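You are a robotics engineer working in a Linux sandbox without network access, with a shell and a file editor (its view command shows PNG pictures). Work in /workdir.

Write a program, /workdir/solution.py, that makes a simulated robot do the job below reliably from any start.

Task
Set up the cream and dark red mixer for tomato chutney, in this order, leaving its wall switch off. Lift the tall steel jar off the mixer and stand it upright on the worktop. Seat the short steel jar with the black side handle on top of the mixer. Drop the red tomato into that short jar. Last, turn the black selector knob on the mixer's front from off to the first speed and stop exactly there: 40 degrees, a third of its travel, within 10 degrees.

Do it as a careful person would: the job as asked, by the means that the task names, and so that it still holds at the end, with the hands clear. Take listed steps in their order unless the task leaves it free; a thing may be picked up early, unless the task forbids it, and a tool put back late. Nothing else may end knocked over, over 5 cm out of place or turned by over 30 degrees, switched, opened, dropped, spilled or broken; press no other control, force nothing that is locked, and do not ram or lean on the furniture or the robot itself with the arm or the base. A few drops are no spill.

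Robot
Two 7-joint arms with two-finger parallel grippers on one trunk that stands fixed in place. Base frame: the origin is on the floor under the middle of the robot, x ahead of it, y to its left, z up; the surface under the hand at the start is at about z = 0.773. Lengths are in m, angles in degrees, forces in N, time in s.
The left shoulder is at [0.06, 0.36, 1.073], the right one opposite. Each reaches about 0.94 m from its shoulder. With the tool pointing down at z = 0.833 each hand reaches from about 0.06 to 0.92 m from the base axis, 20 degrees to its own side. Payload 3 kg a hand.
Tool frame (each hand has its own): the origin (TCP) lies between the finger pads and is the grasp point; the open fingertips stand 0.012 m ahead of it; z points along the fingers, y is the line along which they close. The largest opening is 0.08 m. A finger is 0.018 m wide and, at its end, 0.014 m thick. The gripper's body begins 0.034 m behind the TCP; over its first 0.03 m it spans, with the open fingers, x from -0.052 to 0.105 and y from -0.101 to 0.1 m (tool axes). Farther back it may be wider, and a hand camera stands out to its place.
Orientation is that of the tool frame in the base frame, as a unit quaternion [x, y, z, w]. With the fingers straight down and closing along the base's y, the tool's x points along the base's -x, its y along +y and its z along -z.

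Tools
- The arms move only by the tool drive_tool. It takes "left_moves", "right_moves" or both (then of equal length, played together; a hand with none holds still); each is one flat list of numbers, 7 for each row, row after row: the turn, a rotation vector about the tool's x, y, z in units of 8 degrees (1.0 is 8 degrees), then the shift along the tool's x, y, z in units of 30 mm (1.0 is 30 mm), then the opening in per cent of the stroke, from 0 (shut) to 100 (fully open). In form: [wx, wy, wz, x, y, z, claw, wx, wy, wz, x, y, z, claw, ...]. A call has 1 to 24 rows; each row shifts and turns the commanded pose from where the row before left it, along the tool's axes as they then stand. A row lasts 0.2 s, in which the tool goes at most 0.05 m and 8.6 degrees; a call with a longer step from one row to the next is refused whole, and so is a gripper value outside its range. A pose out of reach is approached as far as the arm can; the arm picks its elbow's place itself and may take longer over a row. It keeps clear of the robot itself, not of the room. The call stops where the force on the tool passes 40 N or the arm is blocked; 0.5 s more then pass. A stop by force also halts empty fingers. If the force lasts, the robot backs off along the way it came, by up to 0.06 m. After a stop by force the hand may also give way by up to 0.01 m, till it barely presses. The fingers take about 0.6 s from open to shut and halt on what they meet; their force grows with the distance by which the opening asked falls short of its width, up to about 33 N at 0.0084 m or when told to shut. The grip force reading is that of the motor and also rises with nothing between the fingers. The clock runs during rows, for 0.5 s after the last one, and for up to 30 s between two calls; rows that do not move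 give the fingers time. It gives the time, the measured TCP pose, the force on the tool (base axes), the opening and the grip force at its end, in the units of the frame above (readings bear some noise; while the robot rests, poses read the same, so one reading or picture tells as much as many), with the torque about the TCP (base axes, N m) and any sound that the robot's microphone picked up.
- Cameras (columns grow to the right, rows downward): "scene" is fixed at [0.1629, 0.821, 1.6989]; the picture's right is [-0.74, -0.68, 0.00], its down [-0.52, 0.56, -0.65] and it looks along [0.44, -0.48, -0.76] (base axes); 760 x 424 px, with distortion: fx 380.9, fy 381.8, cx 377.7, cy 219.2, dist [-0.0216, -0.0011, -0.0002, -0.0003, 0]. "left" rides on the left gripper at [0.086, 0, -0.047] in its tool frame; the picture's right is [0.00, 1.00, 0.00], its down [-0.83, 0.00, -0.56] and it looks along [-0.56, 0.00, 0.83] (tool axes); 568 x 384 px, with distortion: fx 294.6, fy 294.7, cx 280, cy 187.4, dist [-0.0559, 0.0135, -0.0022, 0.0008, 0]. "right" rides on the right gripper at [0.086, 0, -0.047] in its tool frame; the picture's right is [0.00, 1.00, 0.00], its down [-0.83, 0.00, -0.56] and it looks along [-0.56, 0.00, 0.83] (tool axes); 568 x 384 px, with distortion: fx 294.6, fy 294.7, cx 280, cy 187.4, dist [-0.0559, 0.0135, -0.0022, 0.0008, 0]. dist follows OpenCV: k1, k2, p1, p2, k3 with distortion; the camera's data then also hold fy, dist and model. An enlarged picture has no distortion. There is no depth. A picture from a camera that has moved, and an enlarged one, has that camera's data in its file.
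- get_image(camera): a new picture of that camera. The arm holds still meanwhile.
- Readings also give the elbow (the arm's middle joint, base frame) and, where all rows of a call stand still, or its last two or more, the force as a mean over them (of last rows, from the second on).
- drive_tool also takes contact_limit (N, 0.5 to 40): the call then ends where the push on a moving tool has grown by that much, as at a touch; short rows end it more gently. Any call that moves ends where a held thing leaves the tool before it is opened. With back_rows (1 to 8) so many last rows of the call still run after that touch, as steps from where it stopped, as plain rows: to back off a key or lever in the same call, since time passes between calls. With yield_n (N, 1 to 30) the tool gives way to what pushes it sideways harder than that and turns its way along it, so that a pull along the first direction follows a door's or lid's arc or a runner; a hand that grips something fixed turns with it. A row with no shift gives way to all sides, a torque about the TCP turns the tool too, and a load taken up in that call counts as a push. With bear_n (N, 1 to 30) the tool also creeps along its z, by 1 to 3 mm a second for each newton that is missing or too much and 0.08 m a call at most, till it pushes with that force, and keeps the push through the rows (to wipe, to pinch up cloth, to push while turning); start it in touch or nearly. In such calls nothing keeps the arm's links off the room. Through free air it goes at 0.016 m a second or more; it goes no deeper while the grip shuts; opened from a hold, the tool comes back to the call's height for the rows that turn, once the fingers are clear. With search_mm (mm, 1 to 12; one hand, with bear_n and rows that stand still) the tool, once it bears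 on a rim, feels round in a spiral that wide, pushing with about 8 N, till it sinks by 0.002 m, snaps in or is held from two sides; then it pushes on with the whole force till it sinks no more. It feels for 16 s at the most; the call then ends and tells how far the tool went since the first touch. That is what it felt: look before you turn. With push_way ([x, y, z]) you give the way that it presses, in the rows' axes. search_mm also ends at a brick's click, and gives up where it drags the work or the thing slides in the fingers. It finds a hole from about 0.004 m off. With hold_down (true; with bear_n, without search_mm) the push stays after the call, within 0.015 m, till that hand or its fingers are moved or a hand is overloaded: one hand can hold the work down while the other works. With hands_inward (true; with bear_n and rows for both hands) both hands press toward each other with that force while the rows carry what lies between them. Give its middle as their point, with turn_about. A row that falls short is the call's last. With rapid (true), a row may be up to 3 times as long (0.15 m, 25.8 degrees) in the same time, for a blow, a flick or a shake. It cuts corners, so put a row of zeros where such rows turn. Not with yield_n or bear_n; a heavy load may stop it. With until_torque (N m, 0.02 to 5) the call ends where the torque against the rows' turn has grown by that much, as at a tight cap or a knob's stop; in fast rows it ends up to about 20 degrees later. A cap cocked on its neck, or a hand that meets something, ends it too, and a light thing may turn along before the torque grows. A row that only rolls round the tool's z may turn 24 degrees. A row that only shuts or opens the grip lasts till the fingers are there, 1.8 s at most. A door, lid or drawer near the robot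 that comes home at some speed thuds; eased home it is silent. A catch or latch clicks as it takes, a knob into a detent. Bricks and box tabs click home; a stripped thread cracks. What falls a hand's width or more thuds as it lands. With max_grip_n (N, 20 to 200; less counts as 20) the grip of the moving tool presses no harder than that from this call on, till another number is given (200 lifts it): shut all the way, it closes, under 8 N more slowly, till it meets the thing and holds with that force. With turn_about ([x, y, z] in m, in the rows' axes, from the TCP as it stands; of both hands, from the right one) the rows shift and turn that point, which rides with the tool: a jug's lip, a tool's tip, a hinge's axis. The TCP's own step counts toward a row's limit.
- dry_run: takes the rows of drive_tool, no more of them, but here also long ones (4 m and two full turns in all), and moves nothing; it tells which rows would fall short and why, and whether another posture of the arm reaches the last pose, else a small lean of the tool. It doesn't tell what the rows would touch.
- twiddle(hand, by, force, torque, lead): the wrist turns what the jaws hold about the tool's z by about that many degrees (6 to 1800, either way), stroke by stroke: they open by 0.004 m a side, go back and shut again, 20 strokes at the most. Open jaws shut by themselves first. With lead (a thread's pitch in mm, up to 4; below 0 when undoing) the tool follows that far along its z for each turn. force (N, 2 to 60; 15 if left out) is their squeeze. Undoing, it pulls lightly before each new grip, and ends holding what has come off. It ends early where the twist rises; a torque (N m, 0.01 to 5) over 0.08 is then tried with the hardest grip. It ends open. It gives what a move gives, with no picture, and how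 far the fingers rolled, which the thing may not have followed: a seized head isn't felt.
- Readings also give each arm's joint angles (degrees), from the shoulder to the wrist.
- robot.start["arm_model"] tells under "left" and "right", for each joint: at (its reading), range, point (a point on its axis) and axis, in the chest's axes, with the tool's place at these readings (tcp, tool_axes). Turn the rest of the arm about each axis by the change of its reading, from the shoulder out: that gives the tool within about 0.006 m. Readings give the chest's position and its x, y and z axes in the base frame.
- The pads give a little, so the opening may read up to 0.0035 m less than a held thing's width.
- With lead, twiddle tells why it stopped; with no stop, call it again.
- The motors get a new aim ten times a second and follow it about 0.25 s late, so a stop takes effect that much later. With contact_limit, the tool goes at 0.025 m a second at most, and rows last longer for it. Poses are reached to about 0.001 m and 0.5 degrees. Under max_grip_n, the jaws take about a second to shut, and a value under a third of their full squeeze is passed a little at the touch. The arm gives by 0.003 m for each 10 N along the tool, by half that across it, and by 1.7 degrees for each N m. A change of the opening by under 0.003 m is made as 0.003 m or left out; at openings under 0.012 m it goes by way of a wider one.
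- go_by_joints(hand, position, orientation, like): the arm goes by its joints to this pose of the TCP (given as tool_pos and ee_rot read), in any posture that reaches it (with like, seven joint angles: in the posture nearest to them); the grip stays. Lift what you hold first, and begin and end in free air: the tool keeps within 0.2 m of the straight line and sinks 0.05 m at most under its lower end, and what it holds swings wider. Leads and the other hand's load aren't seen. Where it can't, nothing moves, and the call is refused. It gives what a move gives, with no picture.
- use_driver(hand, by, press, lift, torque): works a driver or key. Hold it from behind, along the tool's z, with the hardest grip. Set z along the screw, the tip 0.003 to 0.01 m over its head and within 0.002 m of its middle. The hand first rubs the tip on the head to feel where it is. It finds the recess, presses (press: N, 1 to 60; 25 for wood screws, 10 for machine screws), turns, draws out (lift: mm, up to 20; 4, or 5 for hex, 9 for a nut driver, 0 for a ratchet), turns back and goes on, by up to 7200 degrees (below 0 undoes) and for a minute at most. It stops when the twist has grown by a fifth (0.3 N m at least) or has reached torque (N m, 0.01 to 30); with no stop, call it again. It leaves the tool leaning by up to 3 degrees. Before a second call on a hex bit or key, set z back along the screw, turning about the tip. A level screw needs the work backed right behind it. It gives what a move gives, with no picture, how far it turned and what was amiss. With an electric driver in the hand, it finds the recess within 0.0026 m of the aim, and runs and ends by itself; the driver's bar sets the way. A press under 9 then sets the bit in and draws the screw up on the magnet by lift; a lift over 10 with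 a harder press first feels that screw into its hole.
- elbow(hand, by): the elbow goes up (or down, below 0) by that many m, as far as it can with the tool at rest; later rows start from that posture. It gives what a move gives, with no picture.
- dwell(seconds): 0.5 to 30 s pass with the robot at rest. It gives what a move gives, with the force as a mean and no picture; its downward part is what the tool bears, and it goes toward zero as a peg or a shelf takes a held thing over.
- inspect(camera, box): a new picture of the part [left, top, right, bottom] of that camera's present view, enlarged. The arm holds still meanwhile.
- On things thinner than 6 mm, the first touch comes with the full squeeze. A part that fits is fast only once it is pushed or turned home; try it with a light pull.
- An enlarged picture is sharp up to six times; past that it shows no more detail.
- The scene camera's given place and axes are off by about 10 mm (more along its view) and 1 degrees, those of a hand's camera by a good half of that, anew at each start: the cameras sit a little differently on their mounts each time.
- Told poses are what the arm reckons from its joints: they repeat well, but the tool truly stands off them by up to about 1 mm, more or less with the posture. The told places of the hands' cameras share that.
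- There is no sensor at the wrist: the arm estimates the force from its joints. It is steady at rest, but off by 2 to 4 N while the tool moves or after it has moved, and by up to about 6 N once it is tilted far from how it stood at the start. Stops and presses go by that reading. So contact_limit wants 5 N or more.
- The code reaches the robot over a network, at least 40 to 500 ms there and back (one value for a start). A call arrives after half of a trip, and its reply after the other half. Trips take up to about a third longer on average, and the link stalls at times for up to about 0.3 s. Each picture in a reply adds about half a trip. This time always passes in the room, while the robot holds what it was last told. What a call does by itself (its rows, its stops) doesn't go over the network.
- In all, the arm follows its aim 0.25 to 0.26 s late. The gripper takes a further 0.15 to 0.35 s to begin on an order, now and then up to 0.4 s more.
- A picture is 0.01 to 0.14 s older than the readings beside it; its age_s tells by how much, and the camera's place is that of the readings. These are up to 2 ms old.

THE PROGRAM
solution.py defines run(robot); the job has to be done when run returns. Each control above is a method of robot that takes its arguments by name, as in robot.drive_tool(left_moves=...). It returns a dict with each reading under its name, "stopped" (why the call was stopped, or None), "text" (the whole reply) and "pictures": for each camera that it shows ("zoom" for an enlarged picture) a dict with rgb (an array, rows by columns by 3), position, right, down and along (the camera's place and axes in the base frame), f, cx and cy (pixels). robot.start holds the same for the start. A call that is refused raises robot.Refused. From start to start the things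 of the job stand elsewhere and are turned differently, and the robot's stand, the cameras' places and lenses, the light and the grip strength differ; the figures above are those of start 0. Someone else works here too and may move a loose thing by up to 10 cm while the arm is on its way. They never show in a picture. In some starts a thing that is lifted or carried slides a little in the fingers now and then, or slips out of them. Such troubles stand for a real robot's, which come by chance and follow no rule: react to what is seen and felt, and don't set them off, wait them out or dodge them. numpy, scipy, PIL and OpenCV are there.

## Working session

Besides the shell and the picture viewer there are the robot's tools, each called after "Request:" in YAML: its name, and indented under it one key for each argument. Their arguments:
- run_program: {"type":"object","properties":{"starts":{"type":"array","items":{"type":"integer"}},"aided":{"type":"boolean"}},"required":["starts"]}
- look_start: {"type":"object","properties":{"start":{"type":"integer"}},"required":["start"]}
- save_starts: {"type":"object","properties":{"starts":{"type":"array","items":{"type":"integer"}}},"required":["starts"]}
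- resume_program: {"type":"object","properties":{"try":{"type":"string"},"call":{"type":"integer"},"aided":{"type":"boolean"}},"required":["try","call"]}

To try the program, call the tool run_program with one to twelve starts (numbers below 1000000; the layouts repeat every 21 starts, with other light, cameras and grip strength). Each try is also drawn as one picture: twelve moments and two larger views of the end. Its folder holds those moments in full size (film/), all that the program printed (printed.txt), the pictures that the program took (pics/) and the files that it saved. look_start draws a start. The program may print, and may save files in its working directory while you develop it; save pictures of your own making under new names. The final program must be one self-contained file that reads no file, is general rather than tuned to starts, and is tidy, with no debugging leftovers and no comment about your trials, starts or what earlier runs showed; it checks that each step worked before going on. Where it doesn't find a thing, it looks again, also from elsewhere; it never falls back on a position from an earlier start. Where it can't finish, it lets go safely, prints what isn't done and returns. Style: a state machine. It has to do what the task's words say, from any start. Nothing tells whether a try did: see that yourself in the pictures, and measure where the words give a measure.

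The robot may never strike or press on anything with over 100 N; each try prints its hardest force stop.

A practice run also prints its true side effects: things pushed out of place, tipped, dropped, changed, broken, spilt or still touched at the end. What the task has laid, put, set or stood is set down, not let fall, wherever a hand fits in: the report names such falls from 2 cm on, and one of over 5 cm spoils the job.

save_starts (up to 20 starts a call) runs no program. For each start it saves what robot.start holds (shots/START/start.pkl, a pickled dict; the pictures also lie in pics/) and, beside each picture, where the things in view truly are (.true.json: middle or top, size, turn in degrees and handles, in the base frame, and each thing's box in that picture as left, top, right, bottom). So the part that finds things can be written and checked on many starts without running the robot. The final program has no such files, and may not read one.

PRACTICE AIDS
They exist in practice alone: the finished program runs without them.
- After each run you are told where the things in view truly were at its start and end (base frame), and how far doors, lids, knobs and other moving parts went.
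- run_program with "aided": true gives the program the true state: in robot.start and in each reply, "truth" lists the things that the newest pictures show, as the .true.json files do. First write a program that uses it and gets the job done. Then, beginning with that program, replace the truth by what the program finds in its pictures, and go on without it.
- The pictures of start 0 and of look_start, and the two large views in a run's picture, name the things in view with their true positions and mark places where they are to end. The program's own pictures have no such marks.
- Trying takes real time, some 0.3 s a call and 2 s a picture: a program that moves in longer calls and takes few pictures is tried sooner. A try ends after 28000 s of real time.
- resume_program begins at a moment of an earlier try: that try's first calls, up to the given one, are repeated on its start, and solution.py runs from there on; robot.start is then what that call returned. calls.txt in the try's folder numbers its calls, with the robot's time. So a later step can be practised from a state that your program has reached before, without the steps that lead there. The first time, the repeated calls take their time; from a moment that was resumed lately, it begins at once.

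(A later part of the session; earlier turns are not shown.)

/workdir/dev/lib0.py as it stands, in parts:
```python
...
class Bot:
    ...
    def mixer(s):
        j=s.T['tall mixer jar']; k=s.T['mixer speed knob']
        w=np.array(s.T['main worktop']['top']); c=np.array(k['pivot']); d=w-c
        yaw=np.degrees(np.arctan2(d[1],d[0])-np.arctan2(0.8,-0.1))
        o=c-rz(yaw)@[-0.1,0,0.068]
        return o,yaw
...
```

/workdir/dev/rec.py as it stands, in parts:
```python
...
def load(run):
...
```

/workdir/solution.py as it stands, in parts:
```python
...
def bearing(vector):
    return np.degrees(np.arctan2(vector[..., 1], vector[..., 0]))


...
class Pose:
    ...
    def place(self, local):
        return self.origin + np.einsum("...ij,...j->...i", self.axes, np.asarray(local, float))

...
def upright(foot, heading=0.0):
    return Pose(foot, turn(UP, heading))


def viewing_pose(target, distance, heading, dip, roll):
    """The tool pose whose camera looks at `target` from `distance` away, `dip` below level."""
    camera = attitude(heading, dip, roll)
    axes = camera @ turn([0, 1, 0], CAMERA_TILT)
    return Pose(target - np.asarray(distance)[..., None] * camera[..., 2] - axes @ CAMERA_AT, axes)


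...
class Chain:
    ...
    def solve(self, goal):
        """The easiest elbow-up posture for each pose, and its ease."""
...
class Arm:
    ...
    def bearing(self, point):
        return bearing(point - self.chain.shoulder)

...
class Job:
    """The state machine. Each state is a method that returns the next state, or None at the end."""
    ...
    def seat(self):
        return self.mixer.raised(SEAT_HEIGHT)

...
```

View /tmp/tom2.png

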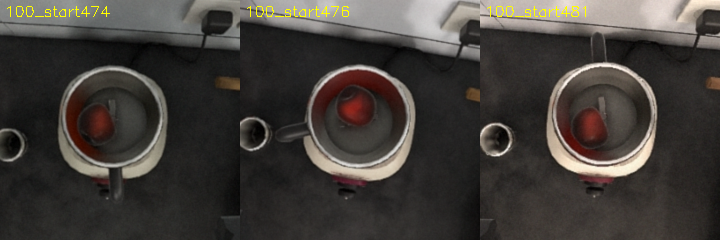

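```bash
cd /workdir; cat src/h_job.py; tail -3 runs/100_start478/calls.txt; ls runs/100_start478 runs/100_start478/film
```

```text
# ---------------------------------------------------------------- the job

STEPS = ("stand the tall jar on the worktop", "seat the short jar on the mixer",
         "drop the tomato into the short jar", "turn the knob to the first speed")
SURVEY_LANE = vectors([-0.39, -0.32, -0.40, -0.32, -0.40, -0.32], [-0.17, -0.12, -0.05, 0.03, 0.11, 0.19], 0.0)
MOST_ATTEMPTS, MOST_DETOURS, MOST_INSPECTIONS, ATTEMPTS_PER_CALIBRATION = 14, 5, 28, 5


class Job:
    """The state machine. Each state is a method that returns the next state, or None at the end."""

    def __init__(self, robot):
        self.robot = robot
        self.arm, self.other = Arm(robot, "right"), Arm(robot, "left")
        self.mixer = self.room = self.worktop = None
        self.tall_jar = self.short_jar = self.tomato = None
        self.fallen_jar = self.leaning_jar = None
        self.done, self.tall_jar_set_down = [False] * len(STEPS), False
        self.plan, self.loaded, self.knob = None, False, 0.0
        self.attempts = self.detours = self.inspections = 0
        self.last_grip, self.failures = None, []

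    def run(self):
        state = self.find_mixer
        while state:
            trace("STATE", state.__name__)
            try:
                state = state()
            except (Setback, self.robot.Refused) as setback:
                print("Setback in %s: %s" % (state.__name__, setback))
                trace("SETBACK", setback)
                self.attempts += 1
                if self.last_grip:
                    self.failures.append((self.last_grip, 1.5 if isinstance(setback, Crowded) else 0.15))
                state = self.recover if self.attempts < MOST_ATTEMPTS + 3 else None
        for step, done in zip(STEPS, self.done):
            if not done:
                print("Not done: " + step)

    # -- what the states share

    @property
    def seat(self):
        return self.mixer.raised(SEAT_HEIGHT)

    @property
    def subjects(self):
        """What each step handles, as far as it has been found."""
        return self.tall_jar, self.short_jar, self.tomato, self.mixer

    def on_mixer(self, thing):
        return thing is not None and self.mixer.local(thing.origin)[2] > 0.5 * SEAT_HEIGHT

    def things(self):
        return [(MIXER_SHAPE, self.mixer), (KNOB_SHAPE, self.mixer), (TALL_SHAPE, self.tall_jar),
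                (SHORT_SHAPE, self.short_jar), (TOMATO_SHAPE, self.tomato)]

    def room_without(self, *shapes):
        other_arm = [(foot + UP, 0.13) for foot in (self.other.chain.shoulder, self.other.parked.origin)]
        return self.room.plus(other_arm, *(posts(shape, pose) for shape, pose in self.things() if shape not in shapes))

    def other_handed(self):
        """The job as it would be with the other arm at work."""
        job = copy.copy(self)
        job.arm, job.other = self.other, self.arm
        return job

    def go(self, goal):
        arm, aloft = self.arm, self.mixer.place([-0.3, 0.0, 0.46])
        detours = [Pose(aloft, attitude(arm.bearing(aloft), 80.0, arm.side * roll)) for roll in (90.0, 0.0, 170.0)]
        arm.travel(goal, self.room_without(), goal.raised(0.15), *detours)

    def look_from(self, target, distance, dip, roll):
        """Takes a picture of `target`, at a flatter dip where the arm doesn't reach the one asked for."""
        arm = self.arm
        poses = viewing_pose(target, distance, arm.bearing(target), dip - np.arange(0.0, 21.0, 4.0), arm.side * roll)
        arm.set_jaws(STROKE)
        self.go(poses[np.argmax(arm.chain.solve(poses)[1] > 5.0)])
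        return arm.look()

    def plans(self, step, *ignored):
        """The candidate ways for a step, as if the `ignored` shapes were not there; a fallen jar comes first."""
        arm = self.arm
        if self.fallen_jar:
            room = self.room_without()
            return righting_plans(arm, room, self.fallen_jar, self.tall_jar is None, free_spots(room, self.worktop))
        if step == 0:
            later = [self.plans(each, TALL_SHAPE) for each in (1, 2, 3) if self.subjects[each] and not self.done[each]]
            room = self.room_without(TALL_SHAPE)
            return tall_jar_plans(arm, room, self.tall_jar, free_spots(room, self.worktop), later)
        if step == 1:
            return short_jar_plans(arm, self.room_without(SHORT_SHAPE, *ignored), self.short_jar, self.seat.origin)
        room = self.room_without(SHORT_SHAPE, TOMATO_SHAPE, KNOB_SHAPE, *ignored)
        seated = self.short_jar if self.done[1] else None
        if step == 2:
            room = room.plus(posts(KNOB_SHAPE, self.mixer), posts(HANDLE_SHAPE[1:], seated))
            return tomato_plans(arm, room, self.tomato, (seated or self.seat).place(SHORT_RIM.height * UP))
        return knob_plans(arm, room.plus(posts(SHORT_SHAPE, seated)), self.mixer, FIRST_SPEED - self.knob)

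    def begin(self, plans):
        """Picks one of the ways and takes the open hand to where it starts."""
        plan = plans.best(self.failures)
        self.last_grip = plan.grip
        self.go(plan.entry)
        self.plan = plan
        self.arm.set_jaws(plan.opening)
        return plan

    def take_hold(self, least, most):
        self.arm.set_jaws(0.0)
        if not least <= self.arm.width <= most:
            raise Setback("the grip missed")

    def carry(self, *poses, pace=0.03):
        self.loaded = True
        self.arm.move(*poses, pace=pace)
        if not self.arm.holding:
            raise Setback("the load was lost")

    def set_down(self, pose, slack):
        """Lowers the load onto what bears it, and tells how far over `pose` that was."""
        if not self.arm.feel(pose.raised(-slack)):
            raise Setback("the load met nothing to stand on")
        self.arm.move(self.arm.aim.raised(0.001))
        return self.arm.pose.origin[2] - pose.origin[2]

    def let_go(self, opening, rise):
        self.arm.set_jaws(opening)
        self.plan, self.loaded = None, False
        self.arm.move(self.arm.aim.raised(0.03), pace=0.008)
        self.arm.rise(rise - 0.03)

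    # -- states that look

    def find_mixer(self):
        """Looks for the mixer with both hands' cameras, from elsewhere at each attempt, and picks the nearer arm."""
        arms = self.arm, self.other
        for arm in arms if self.attempts else ():
            lookout = arm.lookout(25.0 * (self.attempts % 3) - 15.0, 0.42, 0.12)
            arm.swing(lookout, arm.chain.solve(lookout)[0])
        self.mixer = find_mixer([arm.look() for arm in arms])
        if self.mixer is None:
            raise Setback("the mixer was not seen")
        self.room, self.tall_jar = Room(self.mixer, np.full(GRID.shape[:2], 0.33)), self.tall_jar or self.seat
        self.arm, self.other = sorted(arms, key=lambda arm: norm(self.mixer.origin - arm.chain.shoulder))
        return self.park_other_arm

    def calibrate(self):
        """Measures the mixer's pose and how the working arm's camera sits."""
        views, sightings = [], []
        for distance, dip, roll in ((0.41, 39.0, 0.0), (0.42, 55.0, 80.0), (0.45, 64.0, 160.0)):
            views.append(self.look_from(self.mixer.place([-0.03, 0.0, 0.18]), distance, dip, roll))
            close_up = self.arm.enlarge(views[-1], self.mixer.place([-0.05, 0.0, 0.12]), 0.10)
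            sightings.append(sight_mixer(close_up, self.mixer))
        sightings, fingers = [s for s in sightings if s], sight_fingers(views, self.arm.pose)
        if len(sightings) < 2:
            raise Setback("the mixer was not seen clearly")
        for width in (30.0, 5.0, 1.0):
            self.mixer = fit_mixer(sightings, self.mixer, width, self.arm.mount, fingers)
        trace("mixer", self.mixer.origin, self.mixer.heading, len(sightings), len(fingers), self.arm.mount)
        return self.inspect_mixer

    def inspect_mixer(self):
        """Finds out what is on the mixer."""
        self.inspections += 1
        if self.inspections > MOST_INSPECTIONS:
            return None
        views = [self.look_from(self.seat.place([0.0, 0.0, 0.09]), 0.33, dip, 172.0) for dip in (86.0, 71.0)]
        tall, short = find_on_mixer(views, TALL_RIM, self.mixer), None
        if tall is None and not self.tall_jar_set_down:
            self.leaning_jar = find_leaning_jar(views, self.seat)
            if self.leaning_jar:
                return self.draw_up_leaning_jar
        if tall is None:
            guess = find_on_mixer(views, SHORT_RIM, self.mixer) or self.seat.raised(0.012)
            short = fit_standing_jar(views, guess, 0.02, 0.01, 8.0)
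        self.done[1] = short is not None and norm(short.origin - self.seat.origin) < SEAT_PLAY and short.tilt < 5.0
        self.done[2] = self.done[1] and tomato_in_jar(views[0], short.origin)
        trace("on mixer", tall and (tall.place([0, 0, 0.192]), tall.tilt), self.done, short and (self.seat.local(short.origin), short.tilt))
        if tall or self.on_mixer(self.tall_jar):
            self.tall_jar = tall
        self.short_jar = short and short @ upright(np.zeros(3), find_handle(views, short.origin) - short.heading)
        return self.survey

    def survey(self):
        """Finds out what stands on the worktop."""
        shift = 0.02 * level(120.0 * self.attempts) * (self.attempts > 0)
        views = [self.look_from(self.mixer.place(station + shift), 0.55, 90.0, 172.0) for station in SURVEY_LANE]
        front, reach = self.mixer @ upright([-0.32, 0.14, 0.0]), (0.24, 0.34)
        if not self.on_mixer(self.tall_jar):
            foot = find_ring(views, TALL_RIM, front, reach)
            self.tall_jar = None if foot is None else upright(foot, self.tall_jar.heading if self.tall_jar else 0.0)
        self.done[0] = self.tall_jar_set_down and self.tall_jar is not None and not self.on_mixer(self.tall_jar)
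        if not self.on_mixer(self.short_jar):
            foot = find_ring(views, SHORT_RIM, front, reach, least=0.6)
            self.short_jar = None if foot is None else upright(foot, find_handle(views, foot))
        middle = None if self.done[2] else find_tomato(views, self.mixer.origin[2])
        self.tomato = None if middle is None else upright(middle - TOMATO_MIDDLE * UP)
        heights, self.worktop = relief(views, self.mixer)
        known = [post for thing in self.things() for post in posts(*thing)]
        missing = TALL_RIM if self.tall_jar is None else SHORT_RIM if self.short_jar is None else None
        self.fallen_jar = missing and find_lying_jar(views, missing, front, np.add(reach, 0.04))
        if self.fallen_jar:
            known += [(self.fallen_jar.place([missing.radius, 0.0, along]), missing.radius)
                      for along in np.linspace(0.03, missing.height - 0.02, 3)]
        self.room = Room(self.mixer, clutter(heights, self.mixer, known))
        trace("survey", self.done, [None if p is None else (self.mixer.local(p.origin), p.heading) for p in (self.tall_jar, self.short_jar, self.tomato)])
        return self.choose_step

    # -- states that decide

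    def choose_step(self):
        """Takes the next step, unless the other arm, or the tall jar stood elsewhere, would make it much easier."""
        step = self.done.index(False)
        if not (self.subjects[step] or self.fallen_jar):
            raise Setback("nothing was found to " + STEPS[step])
        states = self.take_tall_jar, self.take_short_jar, self.take_tomato, self.turn_knob
        direct = self.right_fallen_jar if self.fallen_jar else states[step]
        merits = {direct: self.plans(step).rated(self.failures).max()}
        if merits[direct] < -1.0 and self.detours < MOST_DETOURS:
            merits[self.change_arms] = self.other_handed().plans(step).rated(self.failures).max() - 0.6
            if step > 0 and not self.fallen_jar:
                merits[self.take_tall_jar] = self.plans(step, TALL_SHAPE).rated(self.failures).max() - 0.9
        trace("options", {state.__name__: round(merit, 2) for state, merit in merits.items()})
        state = max(merits, key=merits.get)
        self.detours += state != direct
        return state

    def change_arms(self):
        self.arm, self.other = self.other, self.arm
        return self.park_other_arm

    # -- states that act

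    def park_other_arm(self):
        self.other_handed().go(self.other.parked)
        return self.inspect_mixer if self.arm.mount.any() else self.calibrate

    def take_tall_jar(self):
        plan = self.begin(self.plans(0))
        self.arm.creep(plan.grip)
        self.take_hold(0.015, 0.045)
        self.done[0] = self.tall_jar_set_down = False
        self.carry(plan.lift, pace=0.012)
        return self.stand_tall_jar

    def stand_tall_jar(self):
        plan = self.plan
        self.carry(plan.over)
        height = self.set_down(plan.place, 0.012)
        trace("tall jar down", height)
        if height > 0.018:
            raise Setback("something is under the tall jar")
        self.tall_jar, self.tall_jar_set_down = plan.place @ plan.grip.inverse() @ self.tall_jar, True
        self.let_go(plan.opening, 0.15)
        return self.inspect_mixer

    def take_short_jar(self):
        arm, plan = self.arm, self.begin(self.plans(1))
        for hover in (0.12, 0.05):
            arm.creep(plan.grip.raised(hover))
            seen = fit_standing_jar([arm.look()], self.short_jar, 0.006)
            if seen is None or norm(seen.origin - self.short_jar.origin) > 0.015:
                raise Setback("the short jar is no longer where it was")
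            shift = seen.origin - self.short_jar.origin
            plan.grip, self.short_jar = plan.grip.shifted(shift), self.short_jar.shifted(shift)
        arm.creep(plan.grip)
        self.take_hold(0.001, 0.012)
        self.carry(plan.grip.raised(0.03), pace=0.01)
        self.carry(plan.lift)
        return self.seat_short_jar

    def seat_short_jar(self):
        arm, plan = self.arm, self.plan
        held = plan.grip.inverse() @ self.short_jar
        waiting = self.seat.raised(0.06).origin
        aside = (plan.over @ held).origin - waiting
        self.carry(plan.over)

        def measure(views):
            jar = fit_held_jar(views, arm.pose, arm.pose @ held)
            if jar is None:
                raise Setback("the short jar is not in the fingers")
            trace("held", self.seat.local(jar.origin), jar.tilt, jar.heading, "moved", held.origin - arm.pose.local(jar.origin))
            return jar

        for nudge in [np.zeros(3)] * 2 + list(0.004 * level(bearing(aside) + np.array([180.0, 0.0, 90.0, 270.0]))):
            views, heading = [], (arm.pose @ held).heading
            for part in (1.4, 1.0):
                self.carry(upright(waiting + part * aside, heading) @ held.inverse(), pace=0.01)
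                views.append(arm.look())
                held = arm.pose.inverse() @ measure(views)
            seated = upright(self.seat.origin + nudge, heading)
            self.carry(seated.raised(0.036) @ held.inverse(), pace=0.01)
            height = self.set_down(seated @ held.inverse(), 0.012)
            trace("short jar down", height)
            if height < 0.01 and measure([arm.look()]).tilt < 7.0:
                self.short_jar = seated
                self.let_go(0.024, 0.09)
                return self.inspect_mixer
            self.carry(arm.aim.raised(0.06 - height), pace=0.01)
        raise Setback("the short jar does not go into its seat")

    def take_tomato(self):
        arm, plan = self.arm, self.begin(self.plans(2))
        middle, widths = self.tomato.origin + TOMATO_MIDDLE * UP, []
        for hover in (0.10, 0.05):
            arm.creep(plan.grip.raised(hover))
            view = arm.look()
            balls = [ball for ball in red_balls(view, self.mixer.origin[2]) if norm(ball[0] - middle) < 0.015]
            if not balls:
                raise Setback("the tomato is no longer where it was")
            seen, girth = balls[0]
            ray = unit(seen - view.at)
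            shift = np.cross(ray, np.cross(seen - middle, ray))
            trace("tomato off by", seen - middle, shift)
            plan.grip, middle = plan.grip.shifted(shift), middle + shift
            widths.append(np.ptp(girth @ plan.grip.axes[:, 1]))
        excess = np.mean(widths) - 2.0 * TOMATO_RADIUS
        if excess < -0.0035 - 0.0004 * self.attempts:
            raise Crowded("the tomato is too flat on this side")
        arm.creep(plan.grip)
        arm.grip_softly(2.0 * TOMATO_RADIUS + 0.5 * max(excess, -0.0015))
        self.carry(plan.grip.raised(0.03), pace=0.01)
        self.carry(plan.lift)
        return self.drop_tomato

    def drop_tomato(self):
        arm, plan = self.arm, self.plan
        self.carry(plan.over)
        if arm.feel(plan.place) and norm(arm.pose.origin - plan.place.origin) > 0.012:
            raise Setback("the tomato met the jar's rim")
        self.tomato = None
        self.let_go(arm.opening + 0.0125, 0.08)
        return self.inspect_mixer

    def turn_knob(self):
        arm = self.arm

        def read():
            angle = read_knob(arm.enlarge(arm.look(), self.mixer.place(KNOB_FACE), 0.03), self.mixer)
            trace("knob at", angle)
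            if angle is None:
                raise Setback("the knob's mark was not seen")
            return angle

        plan = self.begin(self.plans(3))
        arm.creep(plan.near)
        expected, self.knob = self.knob, read()
        if abs(self.knob - expected) < 5.0:
            arm.creep(plan.grip)
            self.take_hold(0.025, 0.045)
            arm.move(plan.turned, pace=0.005)
            arm.set_jaws(plan.opening)
            arm.move(plan.clear, pace=0.01)
            self.knob = read()
        if abs(self.knob - FIRST_SPEED) > 6.0:
            raise Setback("the knob stands at %.0f degrees" % self.knob)
        self.let_go(plan.opening, 0.2)
        self.done[3] = True
        return None

    # -- states that put things right

    def draw_up_leaning_jar(self):
        arm, self.tall_jar = self.arm, None
        plan = self.begin(hooking_plans(arm, self.room_without(), self.leaning_jar, self.seat.origin))
        arm.feel(plan.grip.raised(-0.012))
        arm.drag(plan.place.origin - plan.grip.origin)
        self.let_go(plan.opening, 0.1)
        return self.inspect_mixer

    def right_fallen_jar(self):
        tall = self.tall_jar is None
        arm, plan = self.arm, self.begin(self.plans(0 if tall else 1))
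        arm.creep(plan.near)
        arm.creep(plan.grip)
        self.take_hold(0.001, 0.045)
        plan.grip = plan.place
        self.carry(plan.lift, pace=0.012)
        self.set_down(plan.place, 0.012)
        self.tall_jar_set_down |= tall
        self.let_go(plan.opening, 0.15)
        return self.inspect_mixer

    def recover(self):
        """Puts back what the hand still holds, lets go, draws the hand clear and looks afresh."""
        arm, plan = self.arm, self.plan
        if plan and self.loaded and arm.holding:
            aloft = arm.aim.raised(max(plan.lift.origin[2] - arm.aim.origin[2], 0.0))
            arm.move(aloft, plan.lift, plan.grip.raised(0.04), pace=0.02)
            arm.feel(plan.grip)
        if plan:
            self.let_go(plan.opening, max(plan.entry.origin[2] - arm.aim.origin[2], 0.08))
        if self.attempts >= MOST_ATTEMPTS:
            return None
        if not arm.mount.any():
            return self.find_mixer
        return self.inspect_mixer if self.attempts % ATTEMPTS_PER_CALIBRATION else self.calibrate


def run(robot):
    Job(robot).run()
118 248.6 s go_by_joints
119 248.8 s get_image
120 249.1 s inspect
runs/100_start478:
calls.txt
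film
film.png
pics
printed.txt
solution.py

runs/100_start478/film:
00_0s.png
01_13s.png
02_25s.png
03_71s.png
04_90s.png
05_105s.png
06_119s.png
07_138s.png
08_158s.png
09_187s.png
10_226s.png
11_249s.png
```

View /workdir/runs/100_start478/film.png

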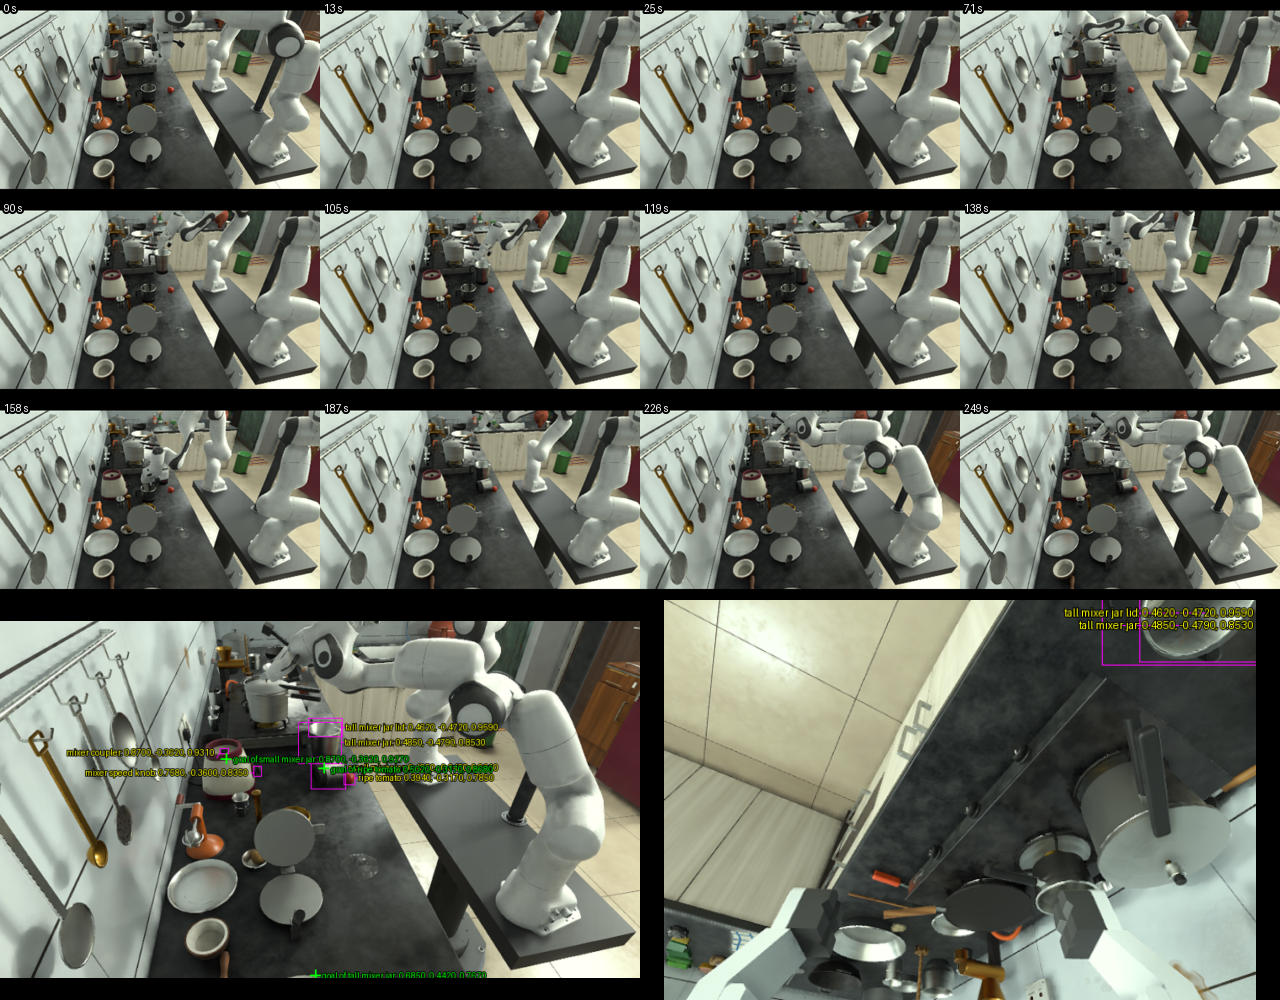

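```bash
cd /workdir; cat src/a_base.py; cat dev/z_dev.py; cat build.sh; grep -n "def viewing_pose" -A10 src/*.py
```

```text
"""Sets up the mixer for tomato chutney.

A state machine (Job) takes the tall jar off the mixer, seats the short jar, drops the tomato in and
turns the knob to the first speed. One arm works at a time, and things are found with that arm's camera,
which is calibrated against the mixer and the fingers. After each step and after each setback the mixer
and the worktop are looked at afresh, and what is seen there decides what comes next.

Lengths are in metres and angles in degrees, unless it is said otherwise.
"""

import copy
from collections import namedtuple
from types import SimpleNamespace

import cv2
import numpy as np
from scipy import ndimage
from scipy.optimize import least_squares
from scipy.spatial.transform import Rotation

UP = np.array([0.0, 0.0, 1.0])
ROUGH_WORKTOP = 0.773
STROKE = 0.08
CAMERA_AT = np.array([0.086, 0.0, -0.047])
CAMERA_TILT = 34.2


# ---------------------------------------------------------------- geometry

def turn(axis, degrees):
    """Rotation matrices about a unit axis; axes and angles broadcast."""
    vector = np.radians(degrees)[..., None] * np.asarray(axis, float)
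    matrix = Rotation.from_rotvec(vector.reshape(-1, 3)).as_matrix()
    return matrix.reshape(vector.shape + (3,))


def attitude(heading, pitch, roll=0.0):
    """Tool axes for fingers that point `pitch` below level; at roll 180 the camera is on top."""
    return turn(UP, heading) @ turn([0, 1, 0], np.add(pitch, 90.0)) @ turn(UP, roll)


def level(heading):
    angle = np.radians(heading)
    return np.stack([np.cos(angle), np.sin(angle), 0 * angle], -1)


def bearing(vector):
    return np.degrees(np.arctan2(vector[..., 1], vector[..., 0]))


def wrap(degrees):
    return (degrees + 180.0) % 360.0 - 180.0


def norm(vector):
    return np.linalg.norm(vector, axis=-1)


def unit(vector):
    return vector / np.maximum(norm(vector), 1e-9)[..., None]


def rotation_vector(matrix):
    return Rotation.from_matrix(np.array(matrix).reshape(-1, 3, 3)).as_rotvec().reshape(matrix.shape[:-1])


def combinations(*axes):
    return [grid.ravel() for grid in np.meshgrid(*axes, indexing="ij")]


def span(half, step):
    return step * np.arange(-round(half / step), round(half / step) + 1)


def vectors(x, y, z):
    return np.stack(np.broadcast_arrays(x, y, z), -1).astype(float)


class Pose:
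    """An origin and three axes (as columns); both may be stacks of many."""

    def __init__(self, origin, axes):
        shape = np.broadcast_shapes(np.shape(origin)[:-1], np.shape(axes)[:-2])
        self.origin = np.broadcast_to(np.asarray(origin, float), shape + (3,))
        self.axes = np.broadcast_to(axes, shape + (3, 3))

    def __getitem__(self, index):
        return Pose(self.origin[index], self.axes[index])

    def __matmul__(self, other):
        return Pose(self.place(other.origin), self.axes @ other.axes)

    @property
    def heading(self):
        return bearing(self.axes[..., 0])

    @property
    def tilt(self):
        return np.degrees(np.arccos(np.clip(self.axes[..., 2, 2], -1.0, 1.0)))

    def place(self, local):
        return self.origin + np.einsum("...ij,...j->...i", self.axes, np.asarray(local, float))

    def local(self, points):
        return np.einsum("...ji,...j->...i", self.axes, points - self.origin)

    def inverse(self):
        return Pose(self.local(np.zeros(3)), np.swapaxes(self.axes, -1, -2))

    def shifted(self, shift):
        return Pose(self.origin + shift, self.axes)

    def raised(self, height):
        return self.shifted(vectors(0.0, 0.0, height))

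    def turned(self, rotation, pivot):
        return Pose(pivot, rotation) @ self.shifted(-pivot)

    def towards(self, other, part):
        twist = np.degrees(rotation_vector(other.axes @ np.swapaxes(self.axes, -1, -2)))
        return Pose(self.origin + part * (other.origin - self.origin),
                    turn(unit(twist), part * norm(twist)) @ self.axes)


def upright(foot, heading=0.0):
    return Pose(foot, turn(UP, heading))


def viewing_pose(target, distance, heading, dip, roll):
    """The tool pose whose camera looks at `target` from `distance` away, `dip` below level."""
    camera = attitude(heading, dip, roll)
    axes = camera @ turn([0, 1, 0], CAMERA_TILT)
    return Pose(target - np.asarray(distance)[..., None] * camera[..., 2] - axes @ CAMERA_AT, axes)


# ---------------------------------------------------------------- arm model

class Chain:
    """Kinematics of one arm, for many postures at once (radians)."""

    def __init__(self, start, hand):
        model = start["arm_model"][hand]
        chest, origin = np.array(start["chest axes"]), np.array(start["chest position"])
        self.zero = np.radians(model["at"])
        self.low, self.high = np.radians(model["range"]).T
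        self.points = np.array(model["point"]) @ chest + origin
        self.axes = unit(np.array(model["axis"]) @ chest)
        self.tcp = np.array(model["tcp"]) @ chest + origin
        self.tool = (np.array(model["tool_axes"]) @ chest).T
        self.shoulder = self.points[0]

    def forward(self, q):
        """The tool's pose, and a point and the axis of each joint."""
        steps = turn(self.axes, np.degrees(q - self.zero))
        spin, shift = np.broadcast_to(np.eye(3), q.shape[:-1] + (3, 3)), 0.0
        points, axes = [], []
        for i, point in enumerate(self.points):
            points.append(spin @ point + shift)
            axes.append(spin @ self.axes[i])
            spin = spin @ steps[..., i, :, :]
            shift = points[-1] - spin @ point
        return Pose(spin @ self.tcp + shift, spin @ self.tool), np.stack(points, -2), np.stack(axes, -2)

    def approach(self, q, goal, rounds, tidy=0.0):
        """Least joint motion towards the poses; `tidy` also draws the elbow upright."""
        for _ in range(rounds):
            tool, points, spins = self.forward(q)
            twist = rotation_vector(goal.axes @ np.swapaxes(tool.axes, -1, -2))
            error = np.concatenate([goal.origin - tool.origin, 0.2 * twist], -1)
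            columns = np.concatenate([np.cross(spins, tool.origin[..., None, :] - points), 0.2 * spins], -1)
            jacobian = np.swapaxes(columns, -1, -2)
            wish = -tidy * q * [0, 0, 1, 0, 0, 0, 0]
            rest = error[..., None] - jacobian @ wish[..., None]
            step = wish + (columns @ np.linalg.solve(jacobian @ columns + 1e-4 * np.eye(6), rest))[..., 0]
            step /= np.maximum(1.0, np.abs(step).max(-1, keepdims=True) / 0.5)
            q = np.clip(q + step, self.low, self.high)
        return q, norm(error)

    def ease(self, q, error=0.0):
        """Degrees left to the nearest joint stop, straight elbow or straight wrist."""
        room = np.degrees(np.minimum(q - self.low, self.high - q).min(-1))
        room = np.minimum(room, np.degrees(q[..., 3]) - 27.0)
        room = np.minimum(room, np.degrees(q[..., 5]))
        return np.where(error < 0.002, room, -90.0)

    def solve(self, goal):
        """The easiest elbow-up posture for each pose, and its ease."""
        q = np.zeros((3,) + goal.origin.shape[:-1] + (7,)) + np.radians([0.0, 10, 0, 100, 0, 70, 0])
        q[..., 0] = self.axes[0, 2] * np.radians(bearing(goal.origin - self.shoulder))
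        q.T[6] = np.radians([-170.0, -70.0, 30.0])
        q, _ = self.approach(q, goal, 14, tidy=0.7)
        q, error = self.approach(q, goal, 4)
        ease = self.ease(q, error)
        return np.choose(ease.argmax(0)[..., None], q), ease.max(0)

    def follow(self, path):
        """Postures along a list of poses, and the least ease on the way."""
        q, ease = self.solve(path[0])
        postures = []
        for goal in path:
            q, error = self.approach(q, goal, 4)
            postures.append(q)
            ease = np.minimum(ease, self.ease(q, error))
        return np.array(postures), ease


# ---- development recorder
import pickle as _pickle, time as _time
np.set_printoptions(precision=4, suppress=True, linewidth=200)
_log = open("log.txt", "w", buffering=1)
_rec = []
_state = [None]
def trace(*a):
    if a[0] == "STATE": _state[0] = a[1]
    print(*[round(float(x), 4) if isinstance(x, (float, np.floating)) else x for x in a], file=_log)
class _Spy:
    def __init__(s, robot): s._r = robot; s.job = None
    def __getattr__(s, name):
        f = getattr(s._r, name)
        if name in ("start", "Refused"): return f
        def call(**kw):
            try: r = f(**kw)
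            except s._r.Refused as e:
                trace("  REFUSED", name, e); raise
            h = kw.get("hand") or kw.get("camera") or ("left" if "left_moves" in kw else "right")
            if name in ("get_image", "inspect"):
                a = s.job.arm
                p = {k: v for k, v in r["pictures"]["zoom" if name == "inspect" else h].items() if k != "rgb"}
                _rec.append(dict(state=_state[0], kind=name, hand=h, cam=p, mount=a.mount.copy(), truth=r.get("truth"),
                                 tool=(np.array(a.pose.origin), np.array(a.pose.axes)), width=a.width,
                                 things=[None if t is None else (np.array(t.origin), np.array(t.axes)) for _, t in s.job.things()],
                                 plan=None if s.job.plan is None else {k: (np.array(v.origin), np.array(v.axes)) for k, v in vars(s.job.plan).items() if isinstance(v, Pose)}))
                trace("  pic", len(_rec) - 1, name, [(t["name"], t.get("centre"), t.get("yaw"), t.get("tilt"), t.get("now"), t.get("foot_top_z")) for t in r.get("truth") or [] if _state[0] not in ("survey", "calibrate") and t["name"] in _WHAT.get(_state[0].split("_")[1], ())])
            else:
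                extra = [l for l in r["text"].split("\n") if not l.startswith(("left_", "right_", "time", "chest")) and "joints allow" not in l]
                trace("  " + name[:5], h[0], "t", r["time"], r[h + "_tool_pos"], "F", r[h + "_force"], "w", r[h + "_width"], "g", r[h + "_grip_force"], "q", [round(x) for x in r[h + "_joint angles"]], extra or "")
            return r
        return call
_WHAT = dict(tall=["tall mixer jar"], short=["small mixer jar"], tomato=["ripe tomato"], knob=["mixer speed knob"], mixer=["tall mixer jar", "small mixer jar", "ripe tomato"])
_glide = Arm.glide
def _g(self, goal, pace, **o):
    out = _glide(self, goal, pace, **o)
    e = 1000 * (self.pose.origin - self.aim.origin); w = np.degrees(rotation_vector(self.aim.axes.T @ self.pose.axes))
    if norm(e) > 1.5 or norm(w) > 0.8: trace("    off", e.round(1), w.round(1))
    return out
Arm.glide = _g
def run(robot):
    spy = _Spy(robot); spy.job = Job(spy)
    try: spy.job.run()
    finally: _pickle.dump(_rec, open("rec.pkl", "wb"))
MOST_ATTEMPTS = 6
#!/bin/sh
cd /workdir && cat src/[a-h]_*.py dev/z_dev.py > solution.py && python3 -m py_compile solution.py
src/a_base.py:129:def viewing_pose(target, distance, heading, dip, roll):
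src/a_base.py-130-    """The tool pose whose camera looks at `target` from `distance` away, `dip` below level."""
src/a_base.py-131-    camera = attitude(heading, dip, roll)
src/a_base.py-132-    axes = camera @ turn([0, 1, 0], CAMERA_TILT)
src/a_base.py-133-    return Pose(target - np.asarray(distance)[..., None] * camera[..., 2] - axes @ CAMERA_AT, axes)
src/a_base.py-134-
src/a_base.py-135-
src/a_base.py-136-# ---------------------------------------------------------------- arm model
src/a_base.py-137-
src/a_base.py-138-class Chain:
src/a_base.py-139-    """Kinematics of one arm, for many postures at once (radians)."""
```

```bash
cd /workdir; ls runs/100_start478/pics | grep png | sed -n 20,40p; python -c "
from PIL import Image
import glob
f=sorted(glob.glob('runs/100_start478/pics/*.png'))
ims=[Image.open(x).convert('RGB').resize((568,384)) for x in f[27:37]]
W=Image.new('RGB',(568*2,384*2))
for i,k in enumerate([1,5,6,7]): W.paste(ims[k],((i%2)*568,(i//2)*384))
W.save('/tmp/a.png')
"; cat src/g_plan.py
```

```text
059_right.png
061_right.png
064_right.png
066_right.png
068_right.png
071_right.png
073_right.png
075_right.png
082_right.png
085_right.png
097_right.png
099_right.png
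101_right.png
104_right.png
106_right.png
108_right.png
110_right.png
112_right.png
116_left.png
117_zoom.png
119_left.png


# ---------------------------------------------------------------- choosing grips and ways

LID_OPENING, RIM_OPENING, TOMATO_OPENING, KNOB_OPENING = 0.06, 0.03, 0.072, 0.055
FIRST_SPEED = 40.0


def comfort(margin):
    """A steep penalty for a margin near zero that fades out beyond one."""
    return -np.exp(-2.5 * np.maximum(margin, -4.0))


class Plans:
    """Candidate ways for the tool, given as named stacks of poses and rated for reach and clearance."""

    def __init__(self, arm, room, opening, liking, **poses):
        self.poses, self.opening = poses, opening
        keys = list(poses.values())
        path = [a.towards(b, part) for a, b in zip(keys, keys[1:]) for part in (0.0, 0.5)] + keys[-1:]
        postures, ease = arm.chain.follow(path)
        self.balls = arm.balls(postures, opening)
        margins = ((room.distance(self.balls) - RADII) / WANTED).min(0)
        fingers, rest = margins[:, :4].min(1), margins[:, 4:].min(1)
        self.merit = comfort(ease / 25.0) + comfort(fingers) + comfort(rest) + liking
        self.possible = (ease > 0.0) & (np.minimum(fingers, rest) > -0.25) & (liking > -3.0)
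        trace(self.__dict__.update(dev=np.c_[ease, fingers, rest, liking + 0 * ease]) or "plans")

    def rated(self, failures):
        """The merits of the ways that are possible, less a penalty for grips like those that have failed."""
        grips, merit = self.poses["grip"], self.merit
        for grip, penalty in failures:
            unlike = norm(rotation_vector(grips.axes @ grip.axes.T)) + 30.0 * norm(grips.origin - grip.origin)
            merit = merit - penalty * np.exp(-3.0 * unlike ** 2)
        return np.where(self.possible, merit, -np.inf)

    def best(self, failures):
        index = self.rated(failures).argmax()
        trace("plan", len(self.merit), self.merit[index], self.dev[index, 0], self.dev[index, 2], self.dev[index, 1], [(name, (pose[index].tilt - 90).round(), bearing(pose[index].axes[:, 1]).round()) for name, pose in self.poses.items() if name in ('grip', 'place')])
        if not self.possible[index]:
            raise Crowded("there is no room for a grip")
        return SimpleNamespace(opening=self.opening, **{name: pose[index] for name, pose in self.poses.items()})

    def merit_beside(self, jars):
        """By how much the best merit changes with the tall jar at each of many places."""
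        merits = []
        for index in np.argsort(-self.merit)[:150]:
            balls = self.balls[:, index, :, None]
            distance = np.min([post_distance(balls, *post) for post in posts(TALL_SHAPE, jars)], (0, 1))
            merits.append(self.merit[index] + comfort(((distance.T - RADII) / (WANTED + 0.02)).min(1)))
        return np.max(merits, 0) - self.merit.max()


def carry_margin(room, shape, start, end):
    """How well the underside of a load clears the room on a straight way."""
    feet = joined([circle(radius + 0.01, 0.0, 8)[0] + [x, 0.0, 0.0]] for x, radius, _ in shape)[0]
    return np.min([room.distance(start.towards(end, part)[:, None].place(feet)).min(1)
                   for part in np.linspace(0.0, 1.0, 12)], 0) / 0.03


def free_spots(room, worktop):
    """Places where the tall jar would stand clear of the worktop's edge and of other things."""
    inland = ndimage.distance_transform_edt(worktop, CELL) > 0.085
    spots = room.frame.place(GRID[::2, ::2][(inland & (np.abs(GRID[..., 1]) < 0.33))[::2, ::2]])
    spots = spots[room.distance(spots + 0.1 * UP) > 0.085]
    if not len(spots):
        raise Crowded("no free spot was found on the worktop")
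    return spots


def lid_grip(heading, pitch):
    """The tool at the knob of the tall jar's lid, in the jar's axes."""
    height = LID_DOME + 0.012 * np.sin(np.radians(pitch)) + 0.009 * np.cos(np.radians(pitch))
    return Pose(vectors(0.0, 0.0, height), attitude(heading, pitch, 180.0))


def wall_grip(heading, pitch, roll, side):
    """The tool astride the short jar's wall, as deep as the rim allows, in the jar's axes."""
    depth = 0.037 * np.sin(np.radians(pitch)) - 0.019 * np.cos(np.radians(pitch)) - 0.005
    place = WALL_RADIUS * level(heading + 90.0 * side) + vectors(0.0, 0.0, SHORT_RIM.height - depth)
    return Pose(place, attitude(heading, pitch, roll))


def tall_jar_plans(arm, room, jar, spots, later):
    """Ways to lift the tall jar by its lid's knob to one of the spots, leaving room for the `later` plans."""
    swings = span(45, 15)
    spot, swing = combinations(np.arange(len(spots)), swings)
    ends = upright(spots[spot], jar.heading + arm.bearing(spots[spot]) - arm.bearing(jar.origin) + swing)
    liking = sum(plans.merit_beside(ends) for plans in later) - 0.0005 * np.abs(swing)
    for x, radius, _ in TALL_SHAPE:
        girth = ends[:, None].place(circle(radius, 0.04, 12)[0] + [x, 0.0, 0.0])
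        liking = liking + comfort((room.distance(girth).min(1) - 0.012) / 0.02)
    liking = liking - 0.15 * norm(ends.origin - jar.origin)
    ranking = np.arange(len(spots)) * len(swings) + liking.reshape(len(spots), -1).argmax(1)
    ranking = ranking[np.argsort(-liking[ranking])]
    end, pitch, skew = combinations(ranking[:80], np.arange(35.0, 86.0, 10.0), [-20.0, 0.0, 20.0])
    held = lid_grip(arm.bearing(jar.origin) + skew - jar.heading, pitch)
    rise = max(room.frame.origin[2] + COLLAR_TOP + 0.035 - jar.origin[2], 0.05)
    lifted = upright(jar.origin, jar.heading).raised(rise)
    over = ends[end].raised(lifted.origin[2] - ends.origin[0, 2])
    liking = (liking[end] + 0.002 * np.minimum(pitch - 70.0, 0.0)
              + comfort(carry_margin(room, TALL_SHAPE, lifted, over)))
    return Plans(arm, room, LID_OPENING, liking, entry=jar.raised(rise) @ held, grip=jar @ held,
                 lift=lifted @ held, over=over @ held, place=ends[end] @ held)


def short_jar_plans(arm, room, jar, seat):
    """Ways to pinch the short jar's wall beside the hand and to carry it onto the seat."""
    pitch, skew, side, end_skew, height = combinations(
        np.arange(50.0, 81.0, 5.0), span(90, 15), [-1.0, 1.0], span(40, 20), [0.07, 0.12])
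    heading = arm.bearing(jar.origin) + skew - jar.heading
    held = wall_grip(heading, pitch, 180.0, side)
    depth = SHORT_RIM.height - held.origin[:, 2]
    seated = upright(seat, arm.bearing(seat) + end_skew - heading)
    lifted = upright(jar.origin, jar.heading).raised(seat[2] + height - jar.origin[2])
    from_handle = np.minimum(np.abs(bearing(held.origin)) - 35.0, np.abs(bearing(held.place(CAMERA_AT))) - 50.0)
    liking = (comfort(from_handle / 20.0) + 12.0 * (np.minimum(depth, 0.027) - 0.027) - 0.3 * height
              + comfort(carry_margin(room, SHORT_SHAPE, lifted, seated.raised(0.06))))
    # Over the seat the jar waits a little aside, so that its black foot shows against the mixer.
    grip, aside = jar @ held, 0.025 * level(bearing(held.place(CAMERA_AT)))
    return Plans(arm, room, RIM_OPENING, liking, entry=(lifted @ held).raised(0.03), grip=grip, lift=lifted @ held,
                 over=seated.raised(0.06) @ held.shifted(aside), place=seated @ held)


def righting_plans(arm, room, jar, tall, spots):
    """Ways to tip a lying jar upright and to stand it on one of the nearest spots."""
    distance = norm(spots - jar.place(0.06 * UP))
    spot, pitch, skew, side, swing = combinations(
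        np.argsort(distance)[:42:3], np.arange(35.0, 66.0, 10.0), span(40, 20), [0] if tall else [-1, 1], span(120, 30))
    held = lid_grip(180.0 + skew, pitch) if tall else wall_grip(180.0 + skew, pitch + 10.0, 0.0, side)
    grip, ends = jar @ held, upright(spots[spot], bearing(-jar.axes[:, 2]) + swing)
    near = grip.shifted(-0.05 * grip.axes[..., 2])
    liking = -0.002 * np.abs(swing) - 0.006 * np.abs(skew) - 3.0 * distance[spot]
    return Plans(arm, room, LID_OPENING if tall else RIM_OPENING, liking,
                 entry=near.raised(0.15), near=near, grip=grip, lift=ends.raised(0.06) @ held, place=ends @ held)


def hooking_plans(arm, room, jar, seat):
    """Ways to lay the open fingers over the lid's edge of the leaning tall jar and to draw it back upright."""
    pitch, skew = combinations(np.arange(35.0, 56.0, 5.0), span(30, 10))
    lean, edge = bearing(jar.axes[:, 2]), [0.06, 0.0, 0.175]
    grip = Pose(jar.place(edge), attitude(lean + skew, pitch, 180.0)) @ upright([0.009, 0.0, 0.008])
    way = (upright(seat, lean + 180.0).place(edge) - jar.place(edge)) * [0.9, 0.9, 0.0]
    return Plans(arm, room, LID_OPENING, 0.05 * (pitch - 55.0) - 0.01 * np.abs(skew),
                 entry=grip.raised(0.05), grip=grip, place=grip.shifted(way))


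def tomato_plans(arm, room, tomato, mouth):
    """Ways to take the tomato round its middle and to bring it into the mouth of the seated jar."""
    pitch, skew, roll, end_pitch, end_roll = combinations(
        np.arange(50.0, 121.0, 10.0), span(90, 30), np.arange(-60.0, 181.0, 30.0), [55.0, 65.0, 80.0], [0.0, 165.0])
    middle = tomato.origin + (TOMATO_MIDDLE + 0.001) * UP
    grip = Pose(middle, attitude(arm.bearing(middle) + skew, pitch, arm.side * roll))
    place = Pose(mouth - 0.003 * UP, attitude(arm.bearing(mouth), end_pitch, arm.side * end_roll))
    lift = grip.raised(place.origin[:, 2] + 0.065 - grip.origin[:, 2])
    slant = np.abs(grip.axes[:, 2, 1])
    liking = -0.003 * (np.abs(pitch - 90.0) + 85.0 - end_pitch) - 0.5 * slant - 0.001 * np.abs(roll - end_roll)
    return Plans(arm, room, TOMATO_OPENING, liking,
                 entry=lift, grip=grip, lift=lift, over=place.raised(0.065), place=place)


def knob_plans(arm, room, mixer, by):
    """Ways to take the knob between the fingers, from the front and above, and to turn it `by` degrees."""
    pitch, lean = combinations(np.arange(45.0, 76.0, 5.0), span(20, 5))
    knob, axis = mixer.place(KNOB), mixer.axes[:, 0]
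    grip = Pose(knob, turn(axis, lean - 0.5 * by) @ attitude(mixer.heading, pitch))
    turned = grip.turned(turn(axis, by), knob)
    near, clear = (pose.shifted(-0.06 * pose.axes[..., 2]) for pose in (grip, turned))
    return Plans(arm, room, KNOB_OPENING, -0.003 * np.abs(pitch - 58.0) - 0.002 * np.abs(lean),
                 entry=near.raised(0.2), near=near, grip=grip, turned=turned, clear=clear, leave=clear.raised(0.2))
```

View /tmp/a.png

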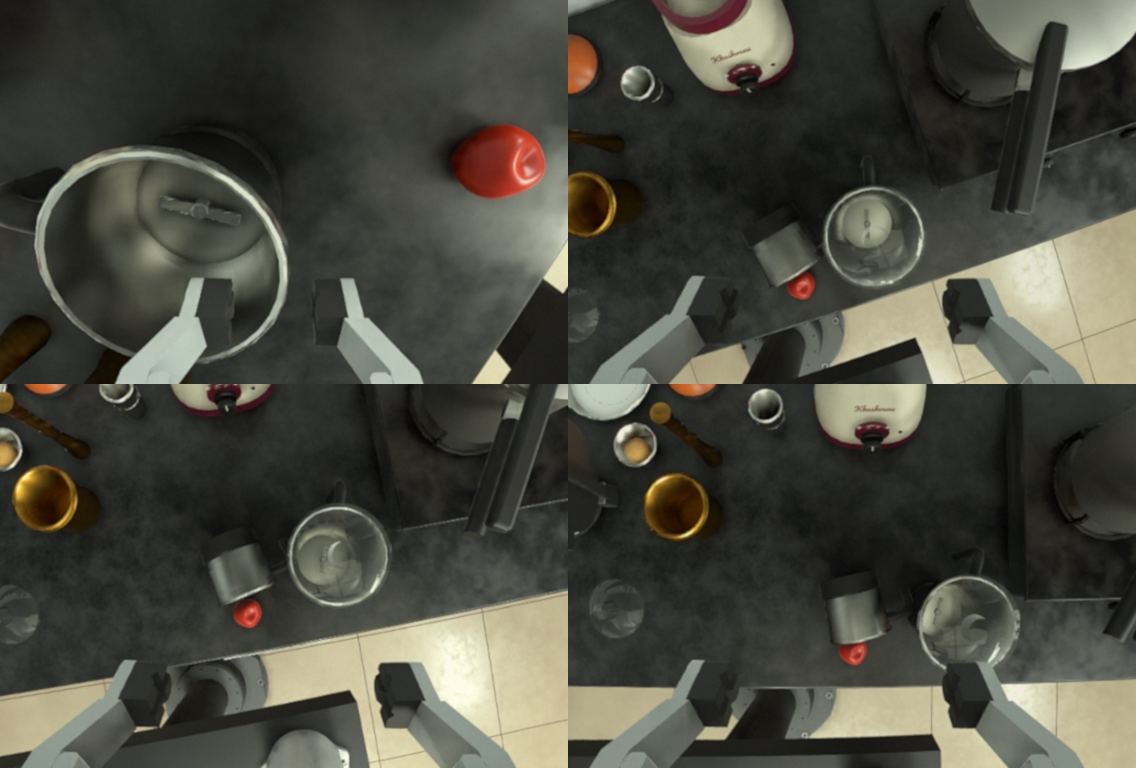

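```bash
cd /workdir; cat /tmp/leanh.py; cat dev/ed.py; cat dev/lg.sh; ls shots | head -30; cat > /tmp/r478.py <<'E'
import sys, pickle, numpy as np
sys.path.insert(0,'/workdir')
import solution as S
st=pickle.load(open('/workdir/shots/16/start.pkl','rb'))
class R: start=st
j=S.Job(R)
j.mixer=S.upright([0.87,-0.362,0.765],0.0)
for arm in (j.arm,j.other):
    out=[]
    for t,d,dip in [(j.seat.place([0,0,0.09]),0.33,86.0),(j.seat.place([0,0,0.09]),0.33,71.0)]+[(j.mixer.place(s),0.55,90.0) for s in S.SURVEY_LANE]:
        poses=S.viewing_pose(t,d,arm.bearing(t),dip-np.arange(0,21,4.0),arm.side*172.0)
        out.append(arm.chain.solve(poses)[1].max().round())
    print(arm.hand,out)
E
python /tmp/r478.py
```

```text
_choose=Job.choose_step
def choose_step(self):
    if self.done[0]:
        print('after', self.done); self.done=[True]*4; return None
    return _choose(self)
Job.choose_step=choose_step
MOST_ATTEMPTS=3
_d=Job.draw_up_leaning_jar
def draw_up_leaning_jar(self):
    self.n=getattr(self,'n',0)+1
    return _d(self) if self.n<3 else None
Job.draw_up_leaning_jar=draw_up_leaning_jar
def find_mixer(views):
    return upright([0.82,-0.072,0.772],-2.) if views[0].at[1]>-0.22 else upright([0.868,-0.365,0.769],0.)
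class F:
    def __init__(s,p): s.p='/workdir/src/'+p; s.s=open(s.p).read()
    def rep(s,a,b):
        assert s.s.count(a)==1,(a,s.s.count(a)); s.s=s.s.replace(a,b); open(s.p,'w').write(s.s); return s
    def between(s,a,z,b):
        assert s.s.count(a)==1,(a,s.s.count(a)); i=s.s.index(a); j=s.s.index(z,i); s.s=s.s[:i]+b+s.s[j:]; open(s.p,'w').write(s.s); return s
#!/bin/sh
# usage: lg.sh run from-state
sed -n "/STATE $2/,\$p" /workdir/runs/$1/log.txt | grep -v "^travel 1\|go_by\|get_image \[\]\|inspect \[\]" | sed 's/np.float64//g; s/array//g; s/the force on the tool changed by as much as was asked.*/TOUCH/; s/ (right hand)//; s/ (left hand)//' | cut -c1-${4:-190} | head -${3:-50}
0
1
10
11
12
13
14
15
16
17
18
19
2
20
2000
2001
2002
2003
2004
2005
2006
2007
2008
2009
2010
2011
2012
2013
2014
2015
right [np.float64(41.0), np.float64(11.0), np.float64(26.0), np.float64(32.0), np.float64(21.0), np.float64(30.0), np.float64(22.0), np.float64(35.0)]
left [np.float64(-90.0), np.float64(17.0), np.float64(32.0), np.float64(31.0), np.float64(42.0), np.float64(40.0), np.float64(40.0), np.float64(40.0)]
```

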